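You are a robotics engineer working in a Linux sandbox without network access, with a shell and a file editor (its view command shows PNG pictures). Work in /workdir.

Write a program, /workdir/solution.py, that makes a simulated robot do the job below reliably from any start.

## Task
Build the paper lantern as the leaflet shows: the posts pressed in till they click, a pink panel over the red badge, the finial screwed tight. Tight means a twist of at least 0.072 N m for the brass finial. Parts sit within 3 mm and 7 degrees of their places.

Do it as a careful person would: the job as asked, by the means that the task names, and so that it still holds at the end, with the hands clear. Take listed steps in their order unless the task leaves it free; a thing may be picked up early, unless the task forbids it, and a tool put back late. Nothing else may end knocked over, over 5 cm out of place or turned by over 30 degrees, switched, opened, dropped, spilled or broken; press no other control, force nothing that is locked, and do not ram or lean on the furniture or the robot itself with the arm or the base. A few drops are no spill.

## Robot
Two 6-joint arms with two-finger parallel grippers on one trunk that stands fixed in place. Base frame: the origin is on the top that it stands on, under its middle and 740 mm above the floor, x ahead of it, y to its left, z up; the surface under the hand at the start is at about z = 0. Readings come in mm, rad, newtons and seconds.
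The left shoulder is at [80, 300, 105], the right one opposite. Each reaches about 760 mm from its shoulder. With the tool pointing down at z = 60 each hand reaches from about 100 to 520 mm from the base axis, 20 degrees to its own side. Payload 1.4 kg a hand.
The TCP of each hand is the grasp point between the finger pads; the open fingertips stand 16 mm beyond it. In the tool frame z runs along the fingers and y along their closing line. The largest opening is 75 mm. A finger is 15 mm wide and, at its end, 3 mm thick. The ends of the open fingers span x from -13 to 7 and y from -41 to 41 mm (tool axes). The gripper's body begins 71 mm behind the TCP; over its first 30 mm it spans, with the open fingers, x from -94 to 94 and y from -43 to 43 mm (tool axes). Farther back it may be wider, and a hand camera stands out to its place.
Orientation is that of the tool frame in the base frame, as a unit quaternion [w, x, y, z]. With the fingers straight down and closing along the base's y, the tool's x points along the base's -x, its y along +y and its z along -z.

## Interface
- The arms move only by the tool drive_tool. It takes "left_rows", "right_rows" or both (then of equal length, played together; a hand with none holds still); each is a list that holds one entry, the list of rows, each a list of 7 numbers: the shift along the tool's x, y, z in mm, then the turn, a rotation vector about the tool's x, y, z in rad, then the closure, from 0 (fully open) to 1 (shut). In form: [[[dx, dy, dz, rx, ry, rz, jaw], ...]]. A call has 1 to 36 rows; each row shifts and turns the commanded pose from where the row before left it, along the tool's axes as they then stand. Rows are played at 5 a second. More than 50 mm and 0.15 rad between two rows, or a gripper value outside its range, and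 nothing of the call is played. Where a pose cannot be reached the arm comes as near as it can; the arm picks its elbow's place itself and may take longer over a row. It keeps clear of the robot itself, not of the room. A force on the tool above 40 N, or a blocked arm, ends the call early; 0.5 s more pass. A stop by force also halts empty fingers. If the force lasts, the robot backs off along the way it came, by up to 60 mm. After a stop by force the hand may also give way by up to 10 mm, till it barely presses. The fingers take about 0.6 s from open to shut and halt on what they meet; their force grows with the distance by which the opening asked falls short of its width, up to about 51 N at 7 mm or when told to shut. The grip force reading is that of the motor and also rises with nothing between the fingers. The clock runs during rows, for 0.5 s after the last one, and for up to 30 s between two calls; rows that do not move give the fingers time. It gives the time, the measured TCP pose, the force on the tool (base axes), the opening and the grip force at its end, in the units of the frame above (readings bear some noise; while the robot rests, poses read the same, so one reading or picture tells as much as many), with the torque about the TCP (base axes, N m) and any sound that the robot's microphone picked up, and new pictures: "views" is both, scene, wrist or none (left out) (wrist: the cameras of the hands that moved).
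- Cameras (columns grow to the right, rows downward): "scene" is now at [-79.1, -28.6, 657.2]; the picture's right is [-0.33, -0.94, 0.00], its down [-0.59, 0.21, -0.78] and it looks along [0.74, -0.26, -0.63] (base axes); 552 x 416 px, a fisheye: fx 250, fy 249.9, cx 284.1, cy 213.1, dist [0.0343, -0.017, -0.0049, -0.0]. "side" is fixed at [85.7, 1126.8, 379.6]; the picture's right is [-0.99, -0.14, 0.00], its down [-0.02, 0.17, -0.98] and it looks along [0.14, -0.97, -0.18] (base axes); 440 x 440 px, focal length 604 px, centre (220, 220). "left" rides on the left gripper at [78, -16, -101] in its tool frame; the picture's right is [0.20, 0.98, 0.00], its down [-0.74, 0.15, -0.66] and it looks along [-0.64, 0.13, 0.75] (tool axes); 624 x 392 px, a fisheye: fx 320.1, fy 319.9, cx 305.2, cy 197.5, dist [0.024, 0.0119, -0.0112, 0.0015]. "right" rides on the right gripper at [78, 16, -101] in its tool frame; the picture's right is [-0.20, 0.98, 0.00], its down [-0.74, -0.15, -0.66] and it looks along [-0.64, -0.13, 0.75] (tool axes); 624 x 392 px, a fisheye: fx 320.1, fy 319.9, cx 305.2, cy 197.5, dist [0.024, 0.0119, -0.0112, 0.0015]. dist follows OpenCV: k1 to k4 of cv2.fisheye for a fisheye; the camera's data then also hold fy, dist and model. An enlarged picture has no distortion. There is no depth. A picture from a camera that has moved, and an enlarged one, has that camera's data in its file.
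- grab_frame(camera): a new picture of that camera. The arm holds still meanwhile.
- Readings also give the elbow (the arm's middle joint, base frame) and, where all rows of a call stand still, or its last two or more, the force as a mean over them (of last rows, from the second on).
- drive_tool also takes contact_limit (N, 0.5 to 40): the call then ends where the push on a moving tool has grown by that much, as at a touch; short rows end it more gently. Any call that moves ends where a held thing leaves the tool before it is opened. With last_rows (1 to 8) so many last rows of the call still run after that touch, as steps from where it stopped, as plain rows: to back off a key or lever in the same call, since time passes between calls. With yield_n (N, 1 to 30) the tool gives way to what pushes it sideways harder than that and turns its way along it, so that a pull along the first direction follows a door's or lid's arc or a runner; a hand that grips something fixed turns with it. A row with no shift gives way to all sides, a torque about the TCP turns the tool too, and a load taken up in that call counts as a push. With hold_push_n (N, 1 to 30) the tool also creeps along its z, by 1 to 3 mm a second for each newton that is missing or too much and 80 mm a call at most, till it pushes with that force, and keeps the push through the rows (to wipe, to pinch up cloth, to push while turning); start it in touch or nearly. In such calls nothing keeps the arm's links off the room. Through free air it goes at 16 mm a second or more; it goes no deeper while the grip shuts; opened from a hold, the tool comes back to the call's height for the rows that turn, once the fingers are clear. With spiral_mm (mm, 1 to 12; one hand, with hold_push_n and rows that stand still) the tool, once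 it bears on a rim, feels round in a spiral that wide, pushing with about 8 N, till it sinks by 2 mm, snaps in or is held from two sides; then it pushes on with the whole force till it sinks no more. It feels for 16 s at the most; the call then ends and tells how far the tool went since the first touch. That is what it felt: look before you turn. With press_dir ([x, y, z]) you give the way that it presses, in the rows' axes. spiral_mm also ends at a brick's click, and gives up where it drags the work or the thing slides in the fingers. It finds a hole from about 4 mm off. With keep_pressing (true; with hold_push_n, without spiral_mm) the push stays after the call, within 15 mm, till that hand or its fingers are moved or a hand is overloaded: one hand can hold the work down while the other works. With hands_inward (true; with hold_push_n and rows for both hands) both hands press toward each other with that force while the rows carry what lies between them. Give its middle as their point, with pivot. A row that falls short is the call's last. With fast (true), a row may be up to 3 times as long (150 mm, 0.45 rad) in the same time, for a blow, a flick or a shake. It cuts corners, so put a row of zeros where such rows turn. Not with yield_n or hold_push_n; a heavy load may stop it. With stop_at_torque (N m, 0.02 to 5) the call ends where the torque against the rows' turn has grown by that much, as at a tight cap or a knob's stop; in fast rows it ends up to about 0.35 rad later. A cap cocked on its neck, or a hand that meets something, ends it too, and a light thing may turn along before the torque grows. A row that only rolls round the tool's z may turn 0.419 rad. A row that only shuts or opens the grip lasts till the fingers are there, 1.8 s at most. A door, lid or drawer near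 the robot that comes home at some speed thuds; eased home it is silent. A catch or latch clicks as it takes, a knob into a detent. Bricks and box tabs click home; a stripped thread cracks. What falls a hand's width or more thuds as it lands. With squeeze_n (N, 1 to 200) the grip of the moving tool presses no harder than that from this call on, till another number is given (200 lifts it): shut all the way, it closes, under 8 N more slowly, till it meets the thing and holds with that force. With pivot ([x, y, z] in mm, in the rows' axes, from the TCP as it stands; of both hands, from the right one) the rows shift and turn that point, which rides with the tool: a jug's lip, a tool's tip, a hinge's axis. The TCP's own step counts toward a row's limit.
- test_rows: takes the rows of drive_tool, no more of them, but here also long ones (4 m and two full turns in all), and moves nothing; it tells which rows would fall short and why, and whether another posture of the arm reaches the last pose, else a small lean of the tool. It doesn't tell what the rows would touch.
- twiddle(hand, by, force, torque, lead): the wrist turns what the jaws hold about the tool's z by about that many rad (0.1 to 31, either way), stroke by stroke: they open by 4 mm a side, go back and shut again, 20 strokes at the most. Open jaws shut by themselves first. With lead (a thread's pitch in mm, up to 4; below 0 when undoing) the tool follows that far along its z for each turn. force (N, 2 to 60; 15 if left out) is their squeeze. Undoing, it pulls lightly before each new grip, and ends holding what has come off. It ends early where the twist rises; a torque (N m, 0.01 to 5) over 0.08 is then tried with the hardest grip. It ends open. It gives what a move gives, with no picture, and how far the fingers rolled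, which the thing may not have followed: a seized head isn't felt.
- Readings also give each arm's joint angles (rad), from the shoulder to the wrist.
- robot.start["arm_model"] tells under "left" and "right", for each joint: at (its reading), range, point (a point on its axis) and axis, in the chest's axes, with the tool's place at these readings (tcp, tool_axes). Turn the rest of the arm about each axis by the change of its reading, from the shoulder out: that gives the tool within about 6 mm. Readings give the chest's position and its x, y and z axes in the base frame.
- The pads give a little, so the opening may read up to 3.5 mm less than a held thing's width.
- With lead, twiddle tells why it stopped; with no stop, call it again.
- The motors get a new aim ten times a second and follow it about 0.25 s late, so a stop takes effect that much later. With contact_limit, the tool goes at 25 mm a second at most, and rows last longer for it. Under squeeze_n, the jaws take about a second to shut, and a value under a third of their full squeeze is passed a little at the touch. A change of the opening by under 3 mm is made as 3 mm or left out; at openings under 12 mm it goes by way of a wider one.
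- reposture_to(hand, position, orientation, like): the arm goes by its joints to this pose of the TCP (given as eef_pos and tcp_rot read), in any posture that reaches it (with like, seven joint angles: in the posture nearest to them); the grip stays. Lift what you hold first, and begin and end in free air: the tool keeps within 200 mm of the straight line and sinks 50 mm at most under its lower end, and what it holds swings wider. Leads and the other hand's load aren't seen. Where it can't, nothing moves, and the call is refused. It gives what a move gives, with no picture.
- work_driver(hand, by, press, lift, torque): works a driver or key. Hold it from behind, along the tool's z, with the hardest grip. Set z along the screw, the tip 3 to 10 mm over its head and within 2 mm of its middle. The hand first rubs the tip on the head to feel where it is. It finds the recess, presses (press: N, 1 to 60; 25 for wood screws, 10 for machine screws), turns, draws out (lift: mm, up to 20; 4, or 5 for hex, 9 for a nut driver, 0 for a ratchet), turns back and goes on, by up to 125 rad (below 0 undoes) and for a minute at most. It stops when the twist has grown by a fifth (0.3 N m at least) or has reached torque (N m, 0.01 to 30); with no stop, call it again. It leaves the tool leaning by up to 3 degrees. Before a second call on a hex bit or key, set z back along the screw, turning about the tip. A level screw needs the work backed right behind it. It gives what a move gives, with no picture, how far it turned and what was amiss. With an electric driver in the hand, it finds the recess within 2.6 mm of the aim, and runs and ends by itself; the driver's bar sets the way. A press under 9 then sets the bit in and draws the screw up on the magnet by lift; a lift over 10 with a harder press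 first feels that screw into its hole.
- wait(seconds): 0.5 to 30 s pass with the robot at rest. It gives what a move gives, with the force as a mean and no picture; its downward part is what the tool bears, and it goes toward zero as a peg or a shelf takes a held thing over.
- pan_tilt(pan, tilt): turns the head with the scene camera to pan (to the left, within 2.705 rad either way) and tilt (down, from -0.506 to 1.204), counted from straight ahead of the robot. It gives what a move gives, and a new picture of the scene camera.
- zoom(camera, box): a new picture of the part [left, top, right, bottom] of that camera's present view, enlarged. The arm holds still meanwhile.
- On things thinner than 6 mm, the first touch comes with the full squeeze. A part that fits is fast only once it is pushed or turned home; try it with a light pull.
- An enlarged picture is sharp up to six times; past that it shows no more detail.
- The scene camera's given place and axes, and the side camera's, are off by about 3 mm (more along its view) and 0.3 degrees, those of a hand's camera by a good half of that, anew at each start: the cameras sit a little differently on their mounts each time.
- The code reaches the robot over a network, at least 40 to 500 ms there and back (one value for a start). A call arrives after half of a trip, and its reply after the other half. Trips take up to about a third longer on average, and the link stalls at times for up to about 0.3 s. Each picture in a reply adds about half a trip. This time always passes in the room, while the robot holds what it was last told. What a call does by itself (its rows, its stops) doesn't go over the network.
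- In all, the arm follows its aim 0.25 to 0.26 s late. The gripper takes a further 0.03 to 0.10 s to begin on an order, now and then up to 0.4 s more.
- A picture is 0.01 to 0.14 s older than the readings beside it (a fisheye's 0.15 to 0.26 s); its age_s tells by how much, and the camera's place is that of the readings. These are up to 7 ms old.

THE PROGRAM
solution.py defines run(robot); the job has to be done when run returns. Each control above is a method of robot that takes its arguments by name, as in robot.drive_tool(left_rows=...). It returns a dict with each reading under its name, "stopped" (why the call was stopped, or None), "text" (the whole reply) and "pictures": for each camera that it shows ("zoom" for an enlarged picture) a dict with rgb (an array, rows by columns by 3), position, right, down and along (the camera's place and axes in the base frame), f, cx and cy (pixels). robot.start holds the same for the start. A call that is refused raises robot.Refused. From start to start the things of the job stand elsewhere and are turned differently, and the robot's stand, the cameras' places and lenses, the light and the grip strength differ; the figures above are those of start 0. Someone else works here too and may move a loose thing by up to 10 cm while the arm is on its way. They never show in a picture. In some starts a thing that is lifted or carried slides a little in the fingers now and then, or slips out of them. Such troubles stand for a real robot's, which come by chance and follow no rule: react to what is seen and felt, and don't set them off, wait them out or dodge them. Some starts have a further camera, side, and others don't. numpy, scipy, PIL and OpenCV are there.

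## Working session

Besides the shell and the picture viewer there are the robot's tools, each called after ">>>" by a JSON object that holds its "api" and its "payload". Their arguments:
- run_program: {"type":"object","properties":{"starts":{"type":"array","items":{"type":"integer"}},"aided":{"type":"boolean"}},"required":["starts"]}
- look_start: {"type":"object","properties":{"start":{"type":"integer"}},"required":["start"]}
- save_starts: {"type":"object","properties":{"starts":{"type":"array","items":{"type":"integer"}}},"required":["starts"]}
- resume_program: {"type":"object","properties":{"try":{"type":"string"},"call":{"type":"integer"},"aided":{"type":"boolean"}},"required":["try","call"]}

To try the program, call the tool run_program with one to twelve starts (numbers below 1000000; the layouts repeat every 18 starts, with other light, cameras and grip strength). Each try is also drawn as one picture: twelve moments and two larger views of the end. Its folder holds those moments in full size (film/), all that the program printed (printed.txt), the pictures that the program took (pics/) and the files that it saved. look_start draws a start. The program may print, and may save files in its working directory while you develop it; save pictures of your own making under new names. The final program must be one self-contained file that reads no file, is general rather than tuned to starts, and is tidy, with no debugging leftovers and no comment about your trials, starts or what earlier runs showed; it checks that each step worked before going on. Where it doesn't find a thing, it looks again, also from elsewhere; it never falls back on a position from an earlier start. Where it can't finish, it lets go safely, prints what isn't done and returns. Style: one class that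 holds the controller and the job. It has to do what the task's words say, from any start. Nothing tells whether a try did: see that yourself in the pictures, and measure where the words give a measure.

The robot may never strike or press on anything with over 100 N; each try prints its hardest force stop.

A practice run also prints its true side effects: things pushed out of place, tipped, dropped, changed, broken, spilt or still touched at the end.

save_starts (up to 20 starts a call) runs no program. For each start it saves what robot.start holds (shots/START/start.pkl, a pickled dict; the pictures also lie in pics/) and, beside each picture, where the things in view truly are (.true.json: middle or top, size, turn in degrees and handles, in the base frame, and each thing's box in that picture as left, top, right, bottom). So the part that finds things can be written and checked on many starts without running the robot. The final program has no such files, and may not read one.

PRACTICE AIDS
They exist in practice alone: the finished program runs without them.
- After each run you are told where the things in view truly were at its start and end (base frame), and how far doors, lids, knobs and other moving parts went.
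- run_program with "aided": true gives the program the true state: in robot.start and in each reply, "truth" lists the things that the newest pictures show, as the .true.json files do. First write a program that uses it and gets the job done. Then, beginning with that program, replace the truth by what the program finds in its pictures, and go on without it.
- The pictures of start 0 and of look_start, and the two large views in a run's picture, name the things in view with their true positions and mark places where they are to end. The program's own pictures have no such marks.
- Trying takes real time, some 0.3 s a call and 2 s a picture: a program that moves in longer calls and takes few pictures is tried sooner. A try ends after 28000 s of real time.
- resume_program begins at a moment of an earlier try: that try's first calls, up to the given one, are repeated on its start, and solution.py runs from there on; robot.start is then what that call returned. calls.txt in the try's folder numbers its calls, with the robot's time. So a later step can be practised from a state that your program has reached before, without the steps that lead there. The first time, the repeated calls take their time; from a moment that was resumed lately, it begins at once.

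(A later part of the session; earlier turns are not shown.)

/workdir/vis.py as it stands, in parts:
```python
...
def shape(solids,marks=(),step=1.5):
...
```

```bash
cd /workdir; cat vis.py; cat lib0.py; cat arm0.py; cat t4.py
```

```text
import numpy as np, cv2
from types import SimpleNamespace as NS
from scipy.spatial import ConvexHull
from scipy.spatial.transform import Rotation as Rot

def pose(p=(0,0,0),R=None):
    T=np.eye(4);T[:3,3]=p
    if R is not None:T[:3,:3]=R
    return T
def rot(v): return cv2.Rodrigues(np.array(v,float))[0]
def rotvec(R): return Rot.from_matrix(R[:3,:3]).as_rotvec()
def rz(a): return rot([0,0,a])
def inv(T): return pose(-T[:3,:3].T@T[:3,3],T[:3,:3].T)
def apply(T,P): return np.asarray(P,float)@T[:3,:3].T+T[:3,3]
def nudge(x): return pose(x[:3],rot(x[3:]))
def gap(A,B):
    D=inv(A)@B
    return np.r_[D[:3,3],rotvec(D)]
def box(x0,x1,y0,y1,z0,z1): return [(x,y,z) for x in (x0,x1) for y in (y0,y1) for z in (z0,z1)]
def ring(r,z,x=0,y=0,n=32): return [(x+r*np.cos(a),y+r*np.sin(a),z) for a in np.arange(n)*2*np.pi/n]
def square(h,z,x=0,y=0): return [(x-h,y-h,z),(x+h,y-h,z),(x+h,y+h,z),(x-h,y+h,z)]
def lathe(*prof,n=32): return [p for r,z in prof for p in ring(r,z,n=n)]
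CORNERS=[(1,1),(-1,1),(-1,-1),(1,-1)]
def shape(solids,marks=(),step=1.5):
    planes=[];segs=[]
    for k,pts in enumerate(solids):
        h=ConvexHull(np.array(pts,float))
        planes.append(h.equations[np.unique(h.equations.round(5),axis=0,return_index=True)[1]])
        for i,tri in enumerate(h.simplices):
            for c,j in enumerate(h.neighbors[i]):
                n1,n2=h.equations[i,:3],h.equations[j,:3]
                if j>i and n1@n2<0.9999: segs.append((*h.points[np.delete(tri,c)],n1,n2,k))
    for pts,n in marks:
        pts=np.array(pts,float)
        segs+=[(a,b,np.array(n,float),np.array(n,float),-1) for a,b in zip(pts,np.roll(pts,-1,0))]
    rows=[]
    for e,(a,b,n1,n2,k) in enumerate(segs):
        L=np.linalg.norm(b-a);n=max(1,round(L/step))
        rows+=[np.r_[a+(b-a)*(i+.5)/n,(b-a)/L,n1,n2,k,L/n,e] for i in range(n)]
    rows=np.array(rows);keep=np.ones(len(rows),bool)
    for k,pl in enumerate(planes):
        keep&=~(((rows[:,:3]@pl[:,:3].T+pl[:,3]).max(1)<0.03)&(rows[:,12]!=k)&(rows[:,12]>=0))
    r=rows[keep]
    return NS(p=r[:,:3],t=r[:,3:6],n1=r[:,6:9],n2=r[:,9:12],mark=r[:,12]<0,length=r[:,13],edge=r[:,14].astype(int),planes=planes,solids=[np.array(s,float) for s in solids])
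def project(pic,C):
    z=np.maximum(C[:,2],1e-3) if 'dist' not in pic else C[:,2]
    if 'dist' in pic:
        r=np.maximum(np.hypot(C[:,0],C[:,1]),1e-9);th=np.arctan2(r,z);k=pic['dist'];t2=np.minimum(th*th,2)
        s=th*(1+t2*(k[0]+t2*(k[1]+t2*(k[2]+t2*k[3]))))/r
    else: s=1/z
    return np.c_[pic['cx']-.5+pic['f']*s*C[:,0],pic['cy']-.5+pic.get('fy',pic['f'])*s*C[:,1]]
def cam_pose(pic):
    R=np.array([pic['right'],pic['down'],pic['along']]).T
    return pose(pic['position'],Rot.from_matrix(R).as_matrix())
def hidden(C,model,T,margin=-0.15):
    """Which of the points C (camera frame) lie behind the model at pose T."""
    Ti=inv(T);o=Ti[:3,3];D=apply(Ti,C)-o;out=np.zeros(len(C),bool)
    for pl in model.planes:
        a=pl[:,:3]@o+pl[:,3]-margin;b=D@pl[:,:3].T
        b=np.where(np.abs(b)<1e-9,1e-9,b);t=-a/b
        lo=np.where(b<0,t,0).max(1);hi=np.where(b>0,t,1).min(1)
        out|=np.maximum(lo,0)<np.minimum(hi,1)
    return out
def contour(pic,model,T,others=(),border=3):
    o=inv(T)[:3,3];v=o-model.p;v/=np.linalg.norm(v,axis=1)[:,None]
    a=(v*model.n1).sum(1);b=(v*model.n2).sum(1)
    sil=a*b<0
    crease=(a>0.12)&(b>0.12)&(((model.n1*model.n2).sum(1)<0.8)|model.mark)
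    idx=np.flatnonzero(sil|crease)
    C=apply(T,model.p[idx]);u=project(pic,C);h,w=pic['rgb'].shape[:2]
    ok=(C[:,2]>5)&(u>border).all(1)&(u<[w-1-border,h-1-border]).all(1)
    idx,C=idx[ok],C[ok]
    ok=~hidden(C,model,T)
    for m,To,margin in others: ok&=~hidden(C,m,To,margin)
    idx,C=idx[ok],C[ok];u=project(pic,C)
    d=(project(pic,C+0.1*model.t[idx]@T[:3,:3].T)-u)*10
    L=np.maximum(np.linalg.norm(d,axis=1),1e-6);n=np.c_[d[:,1],-d[:,0]]/L[:,None]
    out=(project(pic,C+0.1*(model.n1[idx]+model.n2[idx])@T[:3,:3].T)-u)
    n*=np.where((n*out).sum(1)<0,-1,1)[:,None]
    return NS(idx=idx,p=model.p[idx],u=u,n=n,px=L*model.length[idx],sil=sil[idx])
def smooth(pic):
    if 'img' not in pic: pic['img']=cv2.GaussianBlur(np.sqrt(pic['rgb'].astype(np.float32)+4)*16,(0,0),0.8)
    return pic['img']
def profiles(img,u,n,R,step=0.5):
    s=np.arange(-R,R+step/2,step);t=np.c_[-n[:,1],n[:,0]];acc=0
    for k in (-1.5,0,1.5):
        P=(u[:,None]+k*t[:,None]+s[None,:,None]*n[:,None]).astype(np.float32)
        acc=acc+cv2.remap(img,P[...,0],P[...,1],cv2.INTER_LINEAR,borderMode=cv2.BORDER_REPLICATE)
    return s,acc/3
def edge_offsets(pic,c,R):
    s,pr=profiles(smooth(pic),c.u,c.n,R+2)
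    g=np.linalg.norm(pr[:,4:]-pr[:,:-4],axis=2)/2;s=s[2:-2]
    peak=np.zeros_like(g,bool);peak[:,1:-1]=(g[:,1:-1]>=g[:,:-2])&(g[:,1:-1]>g[:,2:])
    sc=np.where(peak,g/(g+6)*np.exp(-.5*(s/(.7*R))**2),0);j=np.clip(sc.argmax(1),1,len(s)-2);i=np.arange(len(j))
    a,b,d=g[i,j-1],g[i,j],g[i,j+1]
    off=s[j]+0.25*np.clip((a-d)/np.minimum(a-2*b+d,-1e-6),-2,2)
    return off,np.where(sc[i,j]>0,b,0)
def jac(pic,T,c):
    u0=project(pic,apply(T,c.p))
    return np.array([((project(pic,apply(T@nudge(np.eye(6)[k]*e),c.p))-u0)*c.n).sum(1)/e for k,e in enumerate([.02]*3+[2e-4]*3)]).T
def shift_search(pic,c,R):
    img=smooth(pic);sc=max(1,int(R/30));h,w=img.shape[:2]
    im=cv2.resize(cv2.GaussianBlur(img,(0,0),.6*sc+.4),None,fx=1/sc,fy=1/sc,interpolation=cv2.INTER_AREA)
    gx,gy=cv2.Sobel(im,cv2.CV_32F,1,0)/8,cv2.Sobel(im,cv2.CV_32F,0,1)/8
    r=int(R/sc)+1;gx,gy=[cv2.copyMakeBorder(g,r+1,r+2,r+1,r+2,cv2.BORDER_CONSTANT) for g in (gx,gy)]
    acc=0
    for i in np.linspace(0,len(c.u)-1,min(300,len(c.u))).astype(int):
        x,y=np.round((c.u[i]+.5)/sc-.5).astype(int)+1
        g=np.linalg.norm(gx[y:y+2*r+1,x:x+2*r+1]*c.n[i,0]+gy[y:y+2*r+1,x:x+2*r+1]*c.n[i,1],axis=2)
        acc=acc+g/(g+6)*c.px[i]
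    y,x=np.unravel_index(acc.argmax(),acc.shape)
    return np.array([x-r,y-r])*sc
def fit(pic,model,T0,sd,search=0,others=(),ranges=(12,12,8,8,5,3,2,2)):
    T=T0.copy();P=np.diag(1/np.array(sd,float)**2)
    if search:
        c=contour(pic,model,T,others);d=shift_search(pic,c,search)
        C=apply(T,c.p).mean(0)[None];u=project(pic,C)
        e1=np.cross(C[0],[0,1,0]);e1/=np.linalg.norm(e1);e2=np.cross(C[0],e1);e2/=np.linalg.norm(e2)
        Jm=np.array([(project(pic,C+e)-u)[0] for e in (e1,e2)]).T;a=np.linalg.solve(Jm,d)
        T=pose(R=rot(np.cross(C[0],a[0]*e1+a[1]*e2)/(C[0]@C[0])))@T
    for R in ranges:
        c=contour(pic,model,T,others);off,g=edge_offsets(pic,c,R);Jm=jac(pic,T,c)
        w0=np.minimum(c.px,6)/6*(g/(g+4))**2*(g>1);x=np.zeros(6);e=gap(T0,T)
        for it in range(6):
            r=off-Jm@x;s=max(.4,R/(2+it));w=w0/(1+(r/s)**2)**2
            H=Jm.T@(Jm*w[:,None]);x=np.linalg.solve(H+P,Jm.T@(w*off)-P@e)
        T=T@nudge(x)
    return NS(T=T,H=H,score=(c.px*(np.abs(r)<1)*(g>1.5)).sum()/c.px.sum(),rms=np.sqrt((w*r*r).sum()/w.sum()),c=c,r=r,w=w,g=g)
def draw(pic,items,scale=2,others=()):
    im=cv2.resize((255*(pic['rgb']/255.)**.7).astype(np.uint8),None,fx=scale,fy=scale,interpolation=cv2.INTER_CUBIC)
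    for m,T in items:
        c=contour(pic,m,T,others)
        for u in c.u: cv2.circle(im,tuple(np.round((u+.5)*scale-.5).astype(int)),1 if scale>1 else 0,(0,255,0),-1)
    return im
def base_shape(h=56,s=43,w=5.3,r=20.3):
    up=(0,0,1)
    return shape([box(-h,h,-h,h,0,26)],[(square(w,26,s*a,s*b),up) for a,b in CORNERS]+[(ring(r,26),up)])
import numpy as np, pickle, time, os
from scipy.spatial.transform import Rotation as Rot
np.set_printoptions(precision=2,suppress=True,linewidth=170)
J=[0,1,3,4,5,6]
def pose_of(r,side):
    T=np.eye(4);w,x,y,z=r[side+'_tcp_rot'];T[:3,:3]=Rot.from_quat([x,y,z,w]).as_matrix();T[:3,3]=r[side+'_eef_pos'];return T
def tool(p,az,tilt,roll=0):
    R=Rot.from_euler('z',az,degrees=True).as_matrix()@Rot.from_euler('y',-tilt,degrees=True).as_matrix()@np.diag([-1,1,-1.])@Rot.from_euler('z',roll,degrees=True).as_matrix()
    T=np.eye(4);T[:3,:3]=R;T[:3,3]=p;return T
def rows_between(A,B,jaw,step=25,ang=0.1):
    d=B[:3,3]-A[:3,3];w=Rot.from_matrix(A[:3,:3].T@B[:3,:3]).as_rotvec()
    n=int(max(1,np.ceil(np.linalg.norm(d)/step),np.ceil(np.linalg.norm(w)/ang)))
    rows=[];R=A[:3,:3]
    for i in range(n):
        rows.append([*map(float,R.T@d/n),*map(float,w/n),jaw]);R=R@Rot.from_rotvec(w/n).as_matrix()
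    return rows
class H:
    def __init__(s,robot,side):
        s.r=robot;s.side=side;s.cmd=pose_of(robot.start,side);s.jaw=0.;s.last=robot.start
    def go(s,T,tag='',step=25,ang=0.1,hold=0,**k):
        rows=rows_between(s.cmd,T,s.jaw,step,ang)+[[0,0,0,0,0,0,s.jaw]]*hold
        for i in range(0,len(rows),36):
            r=s.r.drive_tool(**{s.side+'_rows':[rows[i:i+36]]},**k)
        s.cmd=T.copy();s.last=r;s.rep(tag);return r
    def rep(s,tag):
        r=s.last;M=pose_of(r,s.side)
        print(tag,'t',r['clock'],'pos',M[:3,3],'err',M[:3,3]-s.cmd[:3,3],np.degrees(Rot.from_matrix(M[:3,:3]@s.cmd[:3,:3].T).as_rotvec()),'F',r[s.side+'_contact_force'],'q',r[s.side+'_joint angles'],'w',r[s.side+'_width'],r['stopped'])
    def by(s,d,tag='',**k):
        T=s.cmd.copy();T[:3,3]+=d;return s.go(T,tag,**k)
CAM={'left':np.array([78,-16,-101.]),'right':np.array([78,16,-101.])}
def look_pose(side,target,dist,az,tilt,roll=0,ang=20):
    T=tool([0,0,0],az,tilt,roll)
    d=np.array([-np.sin(np.radians(ang)),0,np.cos(np.radians(ang))])
    T[:3,3]=np.array(target)-T[:3,:3]@(CAM[side]+d*dist);return T
def proj(p,P):
    v=np.array(P,float)-p['position'];c=np.array([v@p['right'],v@p['down'],v@p['along']])
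    if 'dist' in p:
        r=np.hypot(c[0],c[1]);th=np.arctan2(r,c[2]);k=p['dist'];td=th*(1+k[0]*th**2+k[1]*th**4+k[2]*th**6+k[3]*th**8)
        return np.array([p['cx']+p['f']*td*c[0]/r,p['cy']+p['fy']*td*c[1]/r])
    return np.array([p['cx']+p['f']*c[0]/c[2],p['cy']+p['f']*c[1]/c[2]])
LOG=[]
def zoom_at(robot,cam,pic,P,rad,tag=''):
    u=proj(pic,P);h=pic['f']*rad/np.linalg.norm(np.array(P)-pic['position'])
    H_,W_=pic['rgb'].shape[:2];h=min(h,H_/2-1)
    u=np.clip(u,h,[W_-h,H_-h])
    r=robot.zoom(camera=cam,box=[int(u[0]-h),int(u[1]-h),int(u[0]+h),int(u[1]+h)])
    LOG.append((tag,cam,r));return r
JI=[0,1,3,4,5,6]
def make_arm(start,side):
    m=start['arm_model'][side];c=np.array(start['chest position']);ax=np.array(m['axis'])[JI]
    return NS(side=side,at=np.array(m['at'])[JI],rng=np.array(m['range'])[JI],pt=np.array(m['point'])[JI]+c,ax=ax/np.linalg.norm(ax,axis=1)[:,None],
      T0=pose(np.array(m['tcp'])+c,Rot.from_matrix(np.array(m['tool_axes']).T).as_matrix()))
def fk(a,q,full=False):
    R=np.eye(3);t=np.zeros(3);P=np.empty((6,3));A=np.empty((6,3))
    for i in range(6):
        P[i]=R@a.pt[i]+t;A[i]=R@a.ax[i]
        R=R@rot(a.ax[i]*(q[i]-a.at[i]));t=P[i]-R@a.pt[i]
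    T=pose(t,R)@a.T0
    return (T,np.r_[np.cross(A,T[:3,3]-P).T,A.T],P) if full else T
def ik(a,T,q0=None):
    q=np.array([np.arctan2(T[1,3]-a.pt[0,1],T[0,3]-a.pt[0,0])*a.ax[0,2],0.3,1.4,1.0,1.57,0]) if q0 is None else q0.copy()
    S=np.array([.005]*3+[1]*3)
    for it in range(40):
        F,Jm,_=fk(a,q,True);e=np.r_[T[:3,3]-F[:3,3],rotvec(T[:3,:3]@F[:3,:3].T)]*S
        if np.abs(e).max()<1e-5:return q
        Jm=Jm*S[:,None];d=np.linalg.solve(Jm.T@Jm+1e-4*np.eye(6),Jm.T@e)
        q=np.clip(q+d*min(1,0.5/np.abs(d).max()),a.rng[:,0],a.rng[:,1])
    return None
def quat(T):
    x,y,z,w=Rot.from_matrix(T[:3,:3]).as_quat();return [float(v) for v in (w,x,y,z)]
def repost(robot,h,T):
    h.last=robot.reposture_to(hand=h.side,position=[float(v) for v in T[:3,3]],orientation=quat(T));h.cmd=T.copy();h.rep('repost');return h.last
exec(open('vis.py').read());exec(open('lib0.py').read());exec(open('arm0.py').read())
import json,glob
def truth(s):
    th={}
    for f in sorted(glob.glob(f'shots/{s}/pics/*.true.json')):
        for t in json.load(open(f))['things']: th[(t['name'],tuple(t.get('centre',[])))]=t
    return list(th.values())
def aik(a,T):
    """closed form"""
    out=[]
    w=apply(T,[-44,0,-166.25]);d=w[:2]-a.pt[0,:2];az=np.arctan2(d[1],d[0])
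    R=rz(-az)@T[:3,:3];z=R[:,2]
    lat=np.arcsin(np.clip(z[1],-1,1));th=np.arctan2(z[0],z[2])
    Ry=rot([0,th,0]);R5=Ry@rot([-lat,0,0]);Rr=R5.T@R;roll=np.arctan2(Rr[1,0],Rr[0,0])
    j4=np.array([np.hypot(*d)-20,0,w[2]-105])-Ry@np.array([0,0,74.])
    L1,L2=264,np.hypot(245,60);D=np.hypot(j4[0],j4[2]);c=(D*D-L1*L1-L2*L2)/(2*L1*L2)
    if abs(c)>1:return None
    e=np.arccos(c);q2=np.arctan2(j4[0],j4[2])-np.arctan2(L2*np.sin(e),L1+L2*c);q3=e+np.arctan2(60,245)
    return np.array([az*a.ax[0,2],q2,q3,th-q2-q3,np.pi/2+lat*a.ax[0,2]*-1,roll*a.ax[0,2]])
if __name__=='__main__':
    st=pickle.load(open('shots/0/start.pkl','rb'))
    for side in ('left','right'):
        a=make_arm(st,side)
        for q in ([.3,.2,1.5,.8,1.2,.5],[-.7,-.3,1.9,.3,2.2,-1.]):
            print(q,aik(a,fk(a,np.array(q))))
```

View /workdir/start0/pics/000_scene.png

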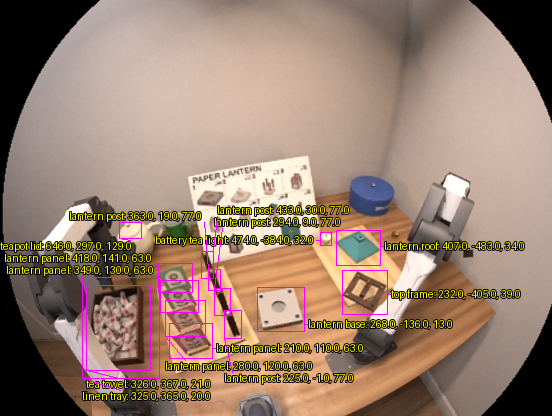

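```bash
cd /workdir; ls tmp runs runs/004_start0 runs/002_start0 runs/002_start0/pics | head -150; python3 - <<'E'
import pickle
L=pickle.load(open('runs/004_start0/log.pkl','rb'))
for i,(t,c,r) in enumerate(L): print(i,t,c,list(r['pictures']), [ (round(p['f']),p['rgb'].shape) for p in r['pictures'].values()])
E
```

```text
runs:
002_start0
003_start0
004_start0
005_start1
006_start1

runs/002_start0:
calls.txt
film
film.png
pics
printed.txt
solution.py

runs/002_start0/pics:
000_left.json
000_left.png
000_right.json
000_right.png
000_scene.json
000_scene.png
000_side.json
000_side.png
001_zoom.json
001_zoom.png
002_zoom.json
002_zoom.png
003_zoom.json
003_zoom.png
004_zoom.json
004_zoom.png
005_zoom.json
005_zoom.png
006_zoom.json
006_zoom.png
007_zoom.json
007_zoom.png
008_zoom.json
008_zoom.png

runs/004_start0:
calls.txt
film
film.png
log.pkl
pics
printed.txt
solution.py

tmp:
a.png
all0.png
all1.png
b.png
0 finial scene ['zoom'] [(2059, (552, 552, 3))]
1 light scene ['zoom'] [(2059, (552, 552, 3))]
2 roof scene ['zoom'] [(2059, (552, 552, 3))]
3 frame scene ['zoom'] [(1785, (552, 552, 3))]
4 post scene ['zoom'] [(1534, (552, 552, 3))]
5 base scene ['zoom'] [(1933, (552, 552, 3))]
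6 finial right ['right'] [(320, (392, 624, 3))]
7 finial right ['zoom'] [(1607, (624, 624, 3))]
8 finial right ['right'] [(320, (392, 624, 3))]
9 finial right ['zoom'] [(1641, (624, 624, 3))]
10 roof right ['right'] [(320, (392, 624, 3))]
11 roof right ['zoom'] [(605, (624, 624, 3))]
12 roof right ['right'] [(320, (392, 624, 3))]
13 roof right ['zoom'] [(1487, (624, 624, 3))]
14 light right ['right'] [(320, (392, 624, 3))]
15 light right ['zoom'] [(1346, (624, 624, 3))]
16 frame right ['right'] [(320, (392, 624, 3))]
17 frame right ['zoom'] [(578, (624, 624, 3))]
18 frame right ['right'] [(320, (392, 624, 3))]
19 frame right ['zoom'] [(970, (624, 624, 3))]
20 post left ['left'] [(320, (392, 624, 3))]
21 post left ['zoom'] [(1675, (624, 624, 3))]
22 post left ['left'] [(320, (392, 624, 3))]
23 post left ['zoom'] [(1663, (624, 624, 3))]
24 post side ['zoom'] [(2860, (440, 440, 3))]
25 panel side ['zoom'] [(3366, (440, 440, 3))]
26 frame side ['zoom'] [(3454, (440, 440, 3))]
27 roof side ['zoom'] [(3283, (440, 440, 3))]
28 post right ['right'] [(320, (392, 624, 3))]
29 post right ['zoom'] [(955, (624, 624, 3))]
30 post right ['right'] [(320, (392, 624, 3))]
31 post right ['zoom'] [(1235, (624, 624, 3))]
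32 cal right ['right'] [(320, (392, 624, 3))]
33 calz right ['zoom'] [(644, (624, 624, 3))]
34 cal right ['right'] [(320, (392, 624, 3))]
35 calz right ['zoom'] [(650, (624, 624, 3))]
36 cal right ['right'] [(320, (392, 624, 3))]
37 calz right ['zoom'] [(656, (624, 624, 3))]
38 cal right ['right'] [(320, (392, 624, 3))]
39 calz right ['zoom'] [(645, (624, 624, 3))]
40 cal right ['right'] [(320, (392, 624, 3))]
41 calz right ['zoom'] [(642, (624, 624, 3))]
42 cal right ['right'] [(320, (392, 624, 3))]
43 calz right ['zoom'] [(665, (624, 624, 3))]
44 cal right ['right'] [(320, (392, 624, 3))]
45 calz right ['zoom'] [(673, (624, 624, 3))]
46 cal right ['right'] [(320, (392, 624, 3))]
47 calz right ['zoom'] [(656, (624, 624, 3))]
48 cal right ['right'] [(320, (392, 624, 3))]
49 calz right ['zoom'] [(623, (624, 624, 3))]
50 cal right ['right'] [(320, (392, 624, 3))]
51 calz right ['zoom'] [(650, (624, 624, 3))]
52 cal right ['right'] [(320, (392, 624, 3))]
53 calz right ['zoom'] [(653, (624, 624, 3))]
54 cal right ['right'] [(320, (392, 624, 3))]
55 calz right ['zoom'] [(636, (624, 624, 3))]
56 cal right ['right'] [(320, (392, 624, 3))]
57 calz right ['zoom'] [(645, (624, 624, 3))]
58 cal right ['right'] [(320, (392, 624, 3))]
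59 calz right ['zoom'] [(868, (624, 624, 3))]
60 cal right ['right'] [(320, (392, 624, 3))]
61 calz right ['zoom'] [(544, (624, 624, 3))]
62 socket right ['zoom'] [(2328, (624, 624, 3))]
```

```bash
cd /workdir; cat shots/0/pics/*scene*.true.json | python3 -m json.tool | head -120; ls shots/0/pics; cat t5.py; cat mont.py
```

```text
{
    "time_s": 0.0,
    "things": [
        {
            "name": "lantern base",
            "centre": [
                268.0,
                -136.0,
                13.0
            ],
            "size": [
                112.0,
                113.0,
                26.0
            ],
            "yaw": -97.0,
            "tilt": 0,
            "foot_top_z": [
                0.0,
                26.0
            ],
            "box": [
                257,
                287,
                304,
                331
            ]
        },
        {
            "name": "lantern panel",
            "centre": [
                210.0,
                110.0,
                63.0
            ],
            "size": [
                75.0,
                2.0,
                110.0
            ],
            "yaw": -82.0,
            "tilt": 2,
            "foot_top_z": [
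                8.0,
                118.0
            ],
            "box": [
                169,
                323,
                212,
                358
            ]
        },
        {
            "name": "lantern panel",
            "centre": [
                349.0,
                130.0,
                63.0
            ],
            "size": [
                75.0,
                2.0,
                110.0
            ],
            "yaw": -82.0,
            "tilt": 2,
            "foot_top_z": [
                8.0,
                118.0
            ],
            "box": [
                160,
                280,
                198,
                312
            ]
        },
        {
            "name": "lantern panel",
            "centre": [
                280.0,
                120.0,
                63.0
            ],
            "size": [
                75.0,
                2.0,
                110.0
            ],
            "yaw": -82.0,
            "tilt": 2,
            "foot_top_z": [
                8.0,
                118.0
            ],
            "box": [
                165,
                300,
                205,
                336
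            ]
        },
        {
            "name": "lantern panel",
            "centre": [
                418.0,
                141.0,
                63.0
            ],
            "size": [
                75.0,
                2.0,
                110.0
            ],
            "yaw": -82.0,
            "tilt": 2,
            "foot_top_z": [
                8.0,
                118.0
000_left.json
000_left.png
000_left.true.json
000_right.json
000_right.png
000_right.true.json
000_scene.json
000_scene.png
000_scene.true.json
000_side.json
000_side.png
000_side.true.json
from t4 import *
st=pickle.load(open('shots/0/start.pkl','rb'))
A={s:make_arm(st,s) for s in ('left','right')}
def margin(side,p,az,t):
    q=aik(A[side],tool(p,az,t))
    if q is None:return -1
    return min(1.536-abs(q[3]),(q[2]-.55),q[4]-.25,2.89-q[4],2.0-abs(q[5]),q[1]+1.2,2.9-q[2])
def best(side,picks,places,tmax=62,tmin=-15):
    b=(-1,0)
    for t in range(tmin,tmax,3):
        m1=max(min(margin(side,p,az,t) for p in ps) for ps,az in picks)
        m2=max(min(margin(side,p,az,t) for p in ps) for ps,az in places)
        m=min(m1,m2)
        if m>0.07:return (m,t)
    return b
for s in range(18):
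    th=truth(s);B=[t for t in th if t['name']=='lantern base'][0];P=sorted([t for t in th if t['name']=='lantern panel'],key=lambda t:t['centre'][0])
    F=[t for t in th if t['name']=='top frame'][0]
    print(s,B['centre'][:2],B['yaw'])
    for yaw in sorted([B['yaw'],-135,-120,-105,-90,-75,-60,-45]):
        W=pose([*B['centre'][:2],0],rz(np.radians(yaw)));o=''
        for k,pn in enumerate(P):
            c=apply(W,[[0,-43,0],[0,43,0],[43,0,0],[-43,0,0]][k]);az=yaw+(0 if k<2 else 90)
            o+=' |'
            for side in A:
                m,t=best(side,[([[*pn['centre'][:2],z] for z in (105,140)],pn['yaw']+d) for d in (0,180)],[([[*c[:2],z] for z in (125,243)],az+d) for d in (0,180)])
                o+=' %s%3s'%(side[0],t if m>0 else '-')
        o+=' | frame'
        for side in A:
            m,t=best(side,[([[*F['centre'][:2],z] for z in (25,80)],F['yaw']+d) for d in (0,180)],[([[*B['centre'][:2],z] for z in (155,180)],yaw+d) for d in (0,180)],40)
            o+=' %s%3s'%(side[0],t if m>0 else '-')
        if s in (0,3,4,8,9,10,16,17) or yaw==B['yaw']:print('   ',yaw,o)
import sys
from PIL import Image, ImageDraw
def mont(files,out,cols=2,scale=1.0,label=True):
    ims=[Image.open(f).convert('RGB') for f in files]
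    ims=[i.resize((int(i.width*scale),int(i.height*scale)),Image.LANCZOS) for i in ims]
    w=max(i.width for i in ims);h=max(i.height for i in ims)
    rows=(len(ims)+cols-1)//cols
    M=Image.new('RGB',(w*cols,h*rows))
    for k,i in enumerate(ims):
        if label: ImageDraw.Draw(i).text((3,3),'/'.join(files[k].split('/')[-3:]).replace('/pics',''),fill=(255,255,0))
        M.paste(i,((k%cols)*w,(k//cols)*h))
    M.save(out)
if __name__=='__main__':
    mont(sys.argv[4:],sys.argv[1],int(sys.argv[2]),float(sys.argv[3]))
```

```bash
cd /workdir; cat > mk.py <<'E'
import numpy as np, cv2
def sheet(ims,out,cols=3,size=None,gamma=0.75):
    ims=[(255*(np.asarray(i)/255.)**gamma).astype(np.uint8) for i in ims]
    if size: ims=[cv2.resize(i,None,fx=size/i.shape[1],fy=size/i.shape[1],interpolation=cv2.INTER_AREA) for i in ims]
    w=max(i.shape[1] for i in ims);h=max(i.shape[0] for i in ims);rows=(len(ims)+cols-1)//cols
    M=np.zeros((h*rows,w*cols,3),np.uint8)
    for k,i in enumerate(ims):
        M[(k//cols)*h:(k//cols)*h+i.shape[0],(k%cols)*w:(k%cols)*w+i.shape[1]]=i
        cv2.putText(M,str(k),((k%cols)*w+3,(k//cols)*h+14),0,.5,(255,255,0),1)
    cv2.imwrite(out,M[...,::-1])
E
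python3 - <<'E'
import pickle
from mk import *
L=pickle.load(open('runs/004_start0/log.pkl','rb'))
g=lambda i:list(L[i][2]['pictures'].values())[0]['rgb']
sheet([g(i) for i in (0,1,2,3,4,5,7,11,15,17,21,29)],'tmp/a.png',4,420)
E
python3 mont.py tmp/b.png 3 0.8 runs/002_start0/pics/00[1-6]_zoom.png
```

```text
(no output)
```

View /workdir/tmp/a.png

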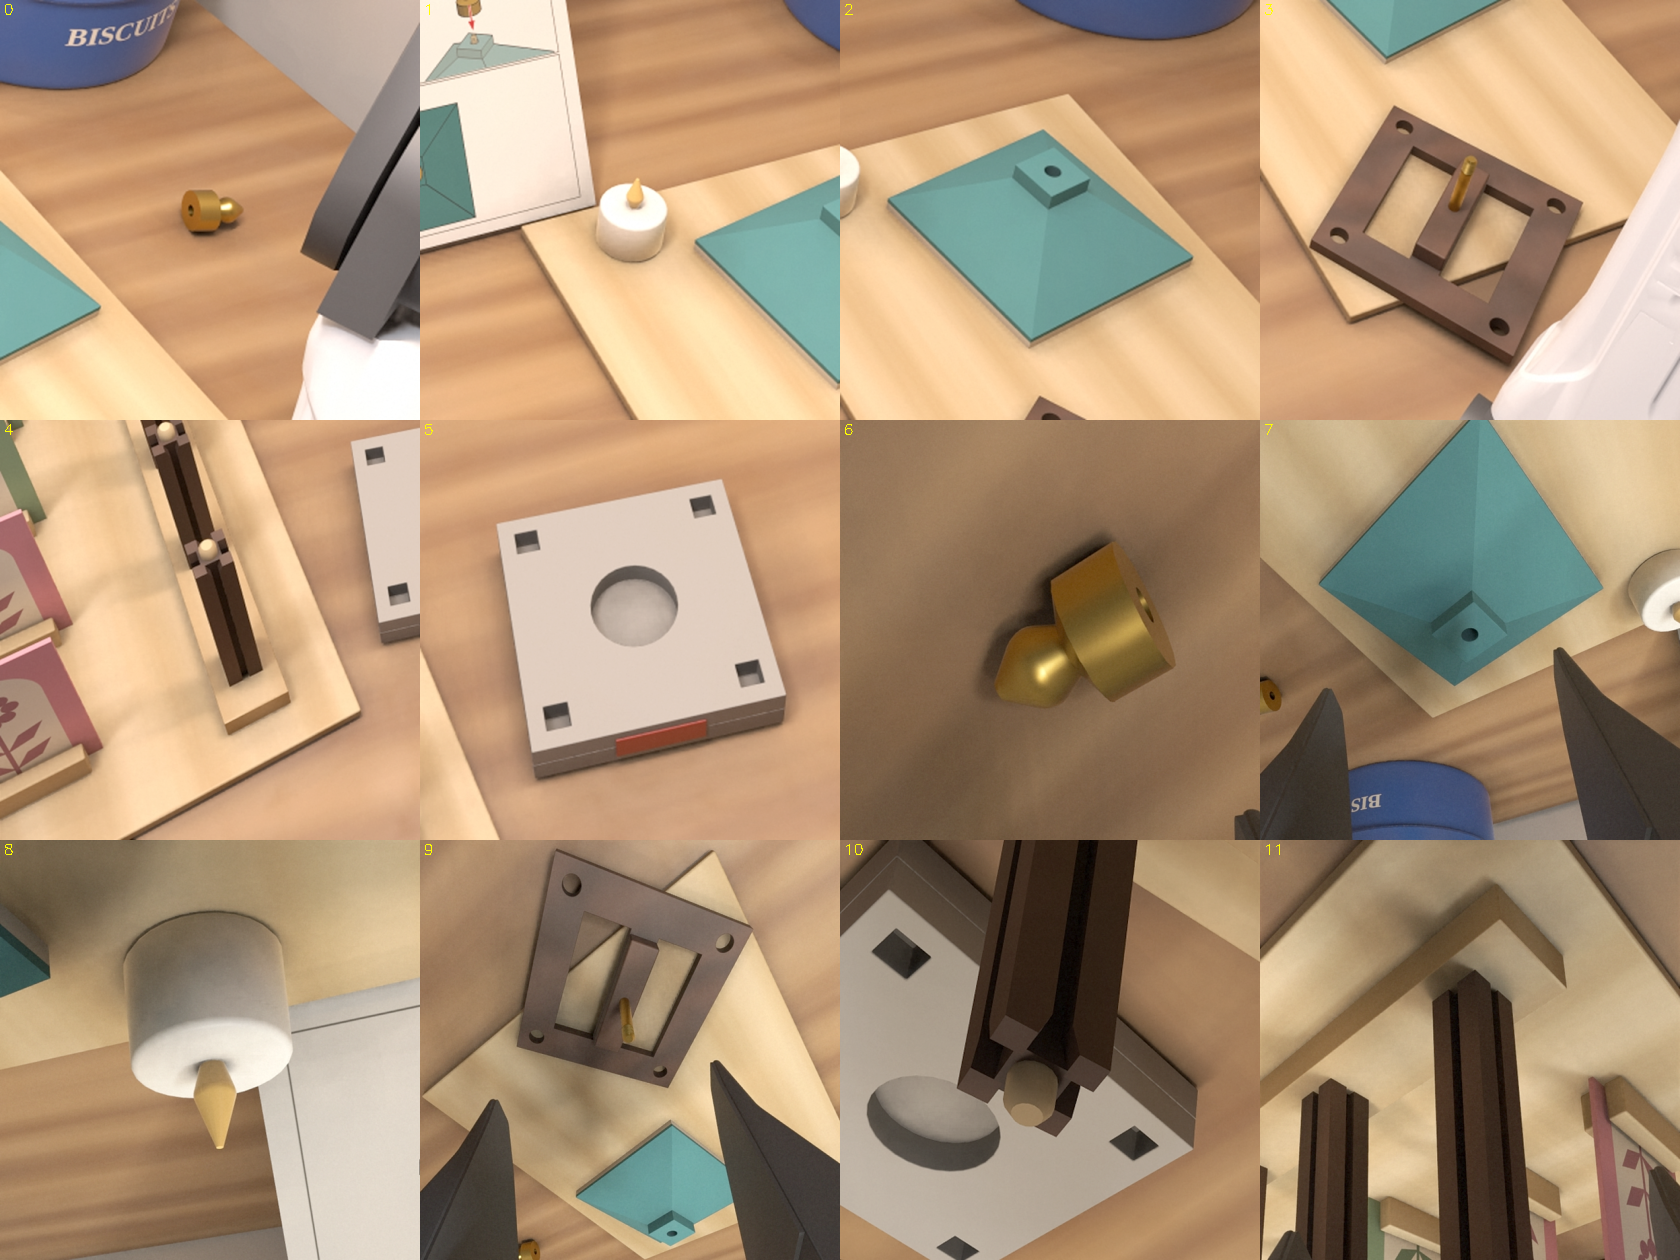

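View /workdir/tmp/b.png

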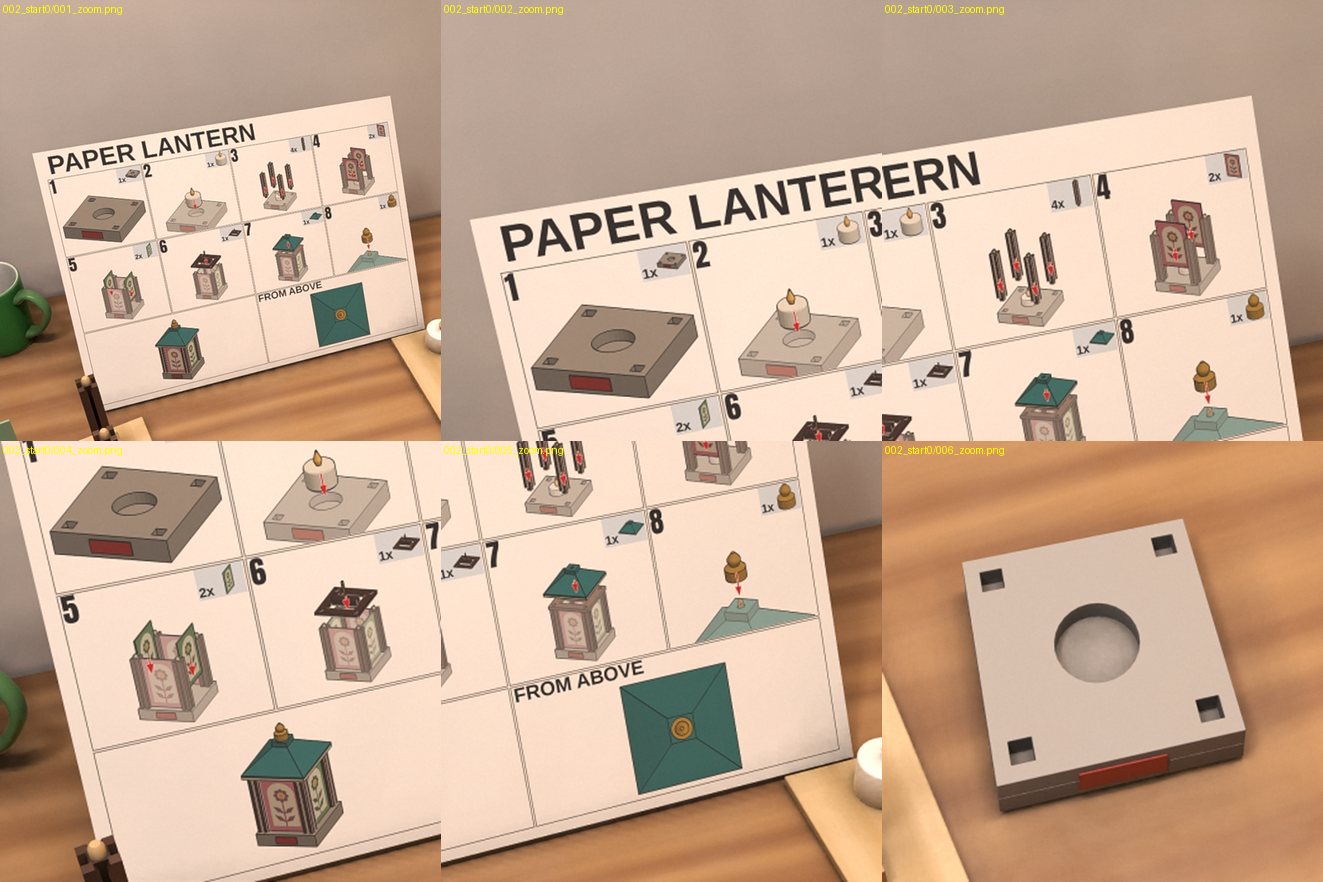

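```bash
cd /workdir; python3 - <<'E'
import pickle,numpy as np
from mk import *
L=pickle.load(open('runs/006_start1/log.pkl','rb'))
for i,x in enumerate(L):
    r=x[-1]; print(i,x[:-1],list(r['pictures']), [ (round(p['f']),p['rgb'].shape) for p in r['pictures'].values()])
r=L[0][-1]
print({k:v for k,v in r.items() if k!='pictures'})
print({k:v for k,v in list(r['pictures'].values())[0].items() if k!='rgb'})
ims=[p['rgb'] for x in L for p in x[-1]['pictures'].values()]
sheet(ims[:12],'tmp/a.png',4,420)
for s in range(0,18,3):
    st=pickle.load(open(f'shots/{s}/start.pkl','rb'));print(s,st['chest position'],st['chest axes'],st['arm_model']['left']['point'][0],st['arm_model']['right']['point'][0],st['head pan, tilt'],st['pictures']['scene']['position'],st['pictures']['scene']['f'],st['pictures']['left']['f'])
print(st['arm_model']['left']['range'],st['arm_model']['right']['range'],st['arm_model']['left']['axis'],st['arm_model']['right']['axis'])
print({k:v for k,v in st['pictures']['left'].items() if k!='rgb'});print(st.keys())
E
```

```text
0 ('open', 'side') ['zoom'] [(804, (440, 440, 3))]
1 ('open', 'read') [] []
2 ('open', 'left') ['left'] [(320, (392, 624, 3))]
3 ('half', 'side') ['zoom'] [(804, (440, 440, 3))]
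4 ('half', 'read') [] []
5 ('half', 'left') ['left'] [(320, (392, 624, 3))]
6 ('shut', 'side') ['zoom'] [(804, (440, 440, 3))]
7 ('shut', 'read') [] []
8 ('shut', 'left') ['left'] [(320, (392, 624, 3))]
9 ('shut', 'side') ['zoom'] [(2081, (440, 440, 3))]
10 ('shut', 'read') [] []
11 ('shut', 'left') ['left'] [(320, (392, 624, 3))]
12 ('shut', 'side') ['zoom'] [(795, (440, 440, 3))]
13 ('shut', 'read') [] []
14 ('shut', 'left') ['left'] [(320, (392, 624, 3))]
15 ('half', 'side') ['zoom'] [(795, (440, 440, 3))]
16 ('half', 'read') [] []
17 ('half', 'left') ['left'] [(320, (392, 624, 3))]
18 ('open', 'side') ['zoom'] [(795, (440, 440, 3))]
19 ('open', 'read') [] []
20 ('open', 'left') ['left'] [(320, (392, 624, 3))]
21 ('above', 'left') ['left'] [(320, (392, 624, 3))]
22 ('at', 'left') ['left'] [(320, (392, 624, 3))]
23 ('', 'left') ['zoom'] [(1373, (624, 624, 3))]
24 ('', 'scene') ['zoom'] [(1856, (552, 552, 3))]
25 ('', 'side') ['zoom'] [(2651, (440, 440, 3))]
26 ('', 'side') ['zoom'] [(994, (440, 440, 3))]
{'stopped': None, 'text': '1.59 times; it has an f, cx and cy of its own', '1.59 times; it has an f, cx and cy of its own': ''}
{'position': array([175.6, 758.6, 337.7]), 'right': array([-0.995 , -0.1003,  0.    ]), 'down': array([-0.02  ,  0.1979, -0.98  ]), 'along': array([ 0.0983, -0.9751, -0.1989]), 'f': 804.0, 'cx': 349.5, 'cy': 171.6, 'age_s': 0.034}
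0 [-0.1, 0.0, 105.1] [[1.0, 0.0, 0.0], [0.0, 1.0, 0.0], [0.0, 0.0, 1.0]] [60.0, 300.0, -40.9] [60.0, -300.0, -40.9] [-0.339, 0.675] [-79.1 -28.6 657.2] 250.0 320.1
3 [-0.2, -0.1, 104.9] [[1.0, 0.0, 0.0], [0.0, 1.0, 0.0], [0.0, 0.0, 1.0]] [60.0, 300.0, -40.9] [60.0, -300.0, -40.9] [0.274, 0.761] [-80.7  22.2 650. ] 250.0 320.1
6 [0.1, 0.1, 105.0] [[1.0, 0.0, 0.0], [0.0, 1.0, 0.0], [0.0, 0.0, 1.0]] [60.0, 300.0, -40.9] [60.0, -300.0, -40.9] [-0.569, 0.944] [-98.3 -39.4 635.7] 250.0 320.1
9 [-0.1, 0.0, 105.1] [[1.0, 0.0, 0.0], [0.0, 1.0, 0.0], [0.0, 0.0, 1.0]] [60.0, 300.0, -40.9] [60.0, -300.0, -40.9] [0.202, 0.635] [-74.4  17.5 660.8] 250.0 320.1
12 [-0.1, -0.0, 104.8] [[1.0, 0.0, 0.0], [0.0, 1.0, 0.0], [0.0, 0.0, 1.0]] [60.0, 300.0, -40.9] [60.0, -300.0, -40.9] [-0.658, 1.061] [-108.   -40.1  627.6] 250.0 320.1
15 [0.3, -0.1, 104.8] [[1.0, 0.0, 0.0], [0.0, 1.0, 0.0], [0.0, 0.0, 1.0]] [60.0, 300.0, -40.9] [60.0, -300.0, -40.9] [-0.168, 1.196] [-104.6   -9.4  619.4] 250.0 320.1
[[-2.58309, 3.01942], [-1.53589, 2.05949], [0.0, 0.0], [0.03491, 3.05433], [-1.53589, 1.53589], [0.03491, 3.10669], [-2.05949, 2.05949]] [[-2.58309, 3.01942], [-1.53589, 2.05949], [0.0, 0.0], [0.03491, 3.05433], [-1.53589, 1.53589], [0.03491, 3.10669], [-2.05949, 2.05949]] [[0.0, 0.0, -1.0], [0.0087, 1.0, 0.0], [0.0, 0.0, 0.0], [0.0087, 1.0, 0.0], [0.0087, 1.0, 0.0], [0.9999, -0.0087, -0.0073], [0.0074, 0.0126, 0.9999]] [[0.0, 0.0, 1.0], [-0.0099, 1.0, 0.0], [0.0, 0.0, 0.0], [-0.0099, 1.0, 0.0], [-0.0099, 1.0, 0.0], [-0.9999, -0.0099, 0.0113], [-0.0114, 0.0099, -0.9999]]
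{'position': array([320.6, 280.5, 228.6]), 'right': array([-0.2049,  0.9787, -0.0115]), 'down': array([0.7427, 0.1631, 0.6494]), 'along': array([ 0.6375,  0.1245, -0.7603]), 'f': 320.1, 'cx': 305.2, 'cy': 197.5, 'fy': 319.9, 'dist': array([ 0.024 ,  0.0119, -0.0112,  0.0015]), 'model': 'fisheye', 'age_s': 0.156}
dict_keys(['stopped', 'text', 'clock', 'left_eef_pos', 'left_tcp_rot', 'left_contact_force', 'left_wrist_torque', 'left_width', 'left_grasp_force', 'left_joint angles', 'left_elbow', 'right_eef_pos', 'right_tcp_rot', 'right_contact_force', 'right_wrist_torque', 'right_width', 'right_grasp_force', 'right_joint angles', 'right_elbow', 'chest position', 'chest axes', 'head pan, tilt', 'pictures', 'arm_model'])
```

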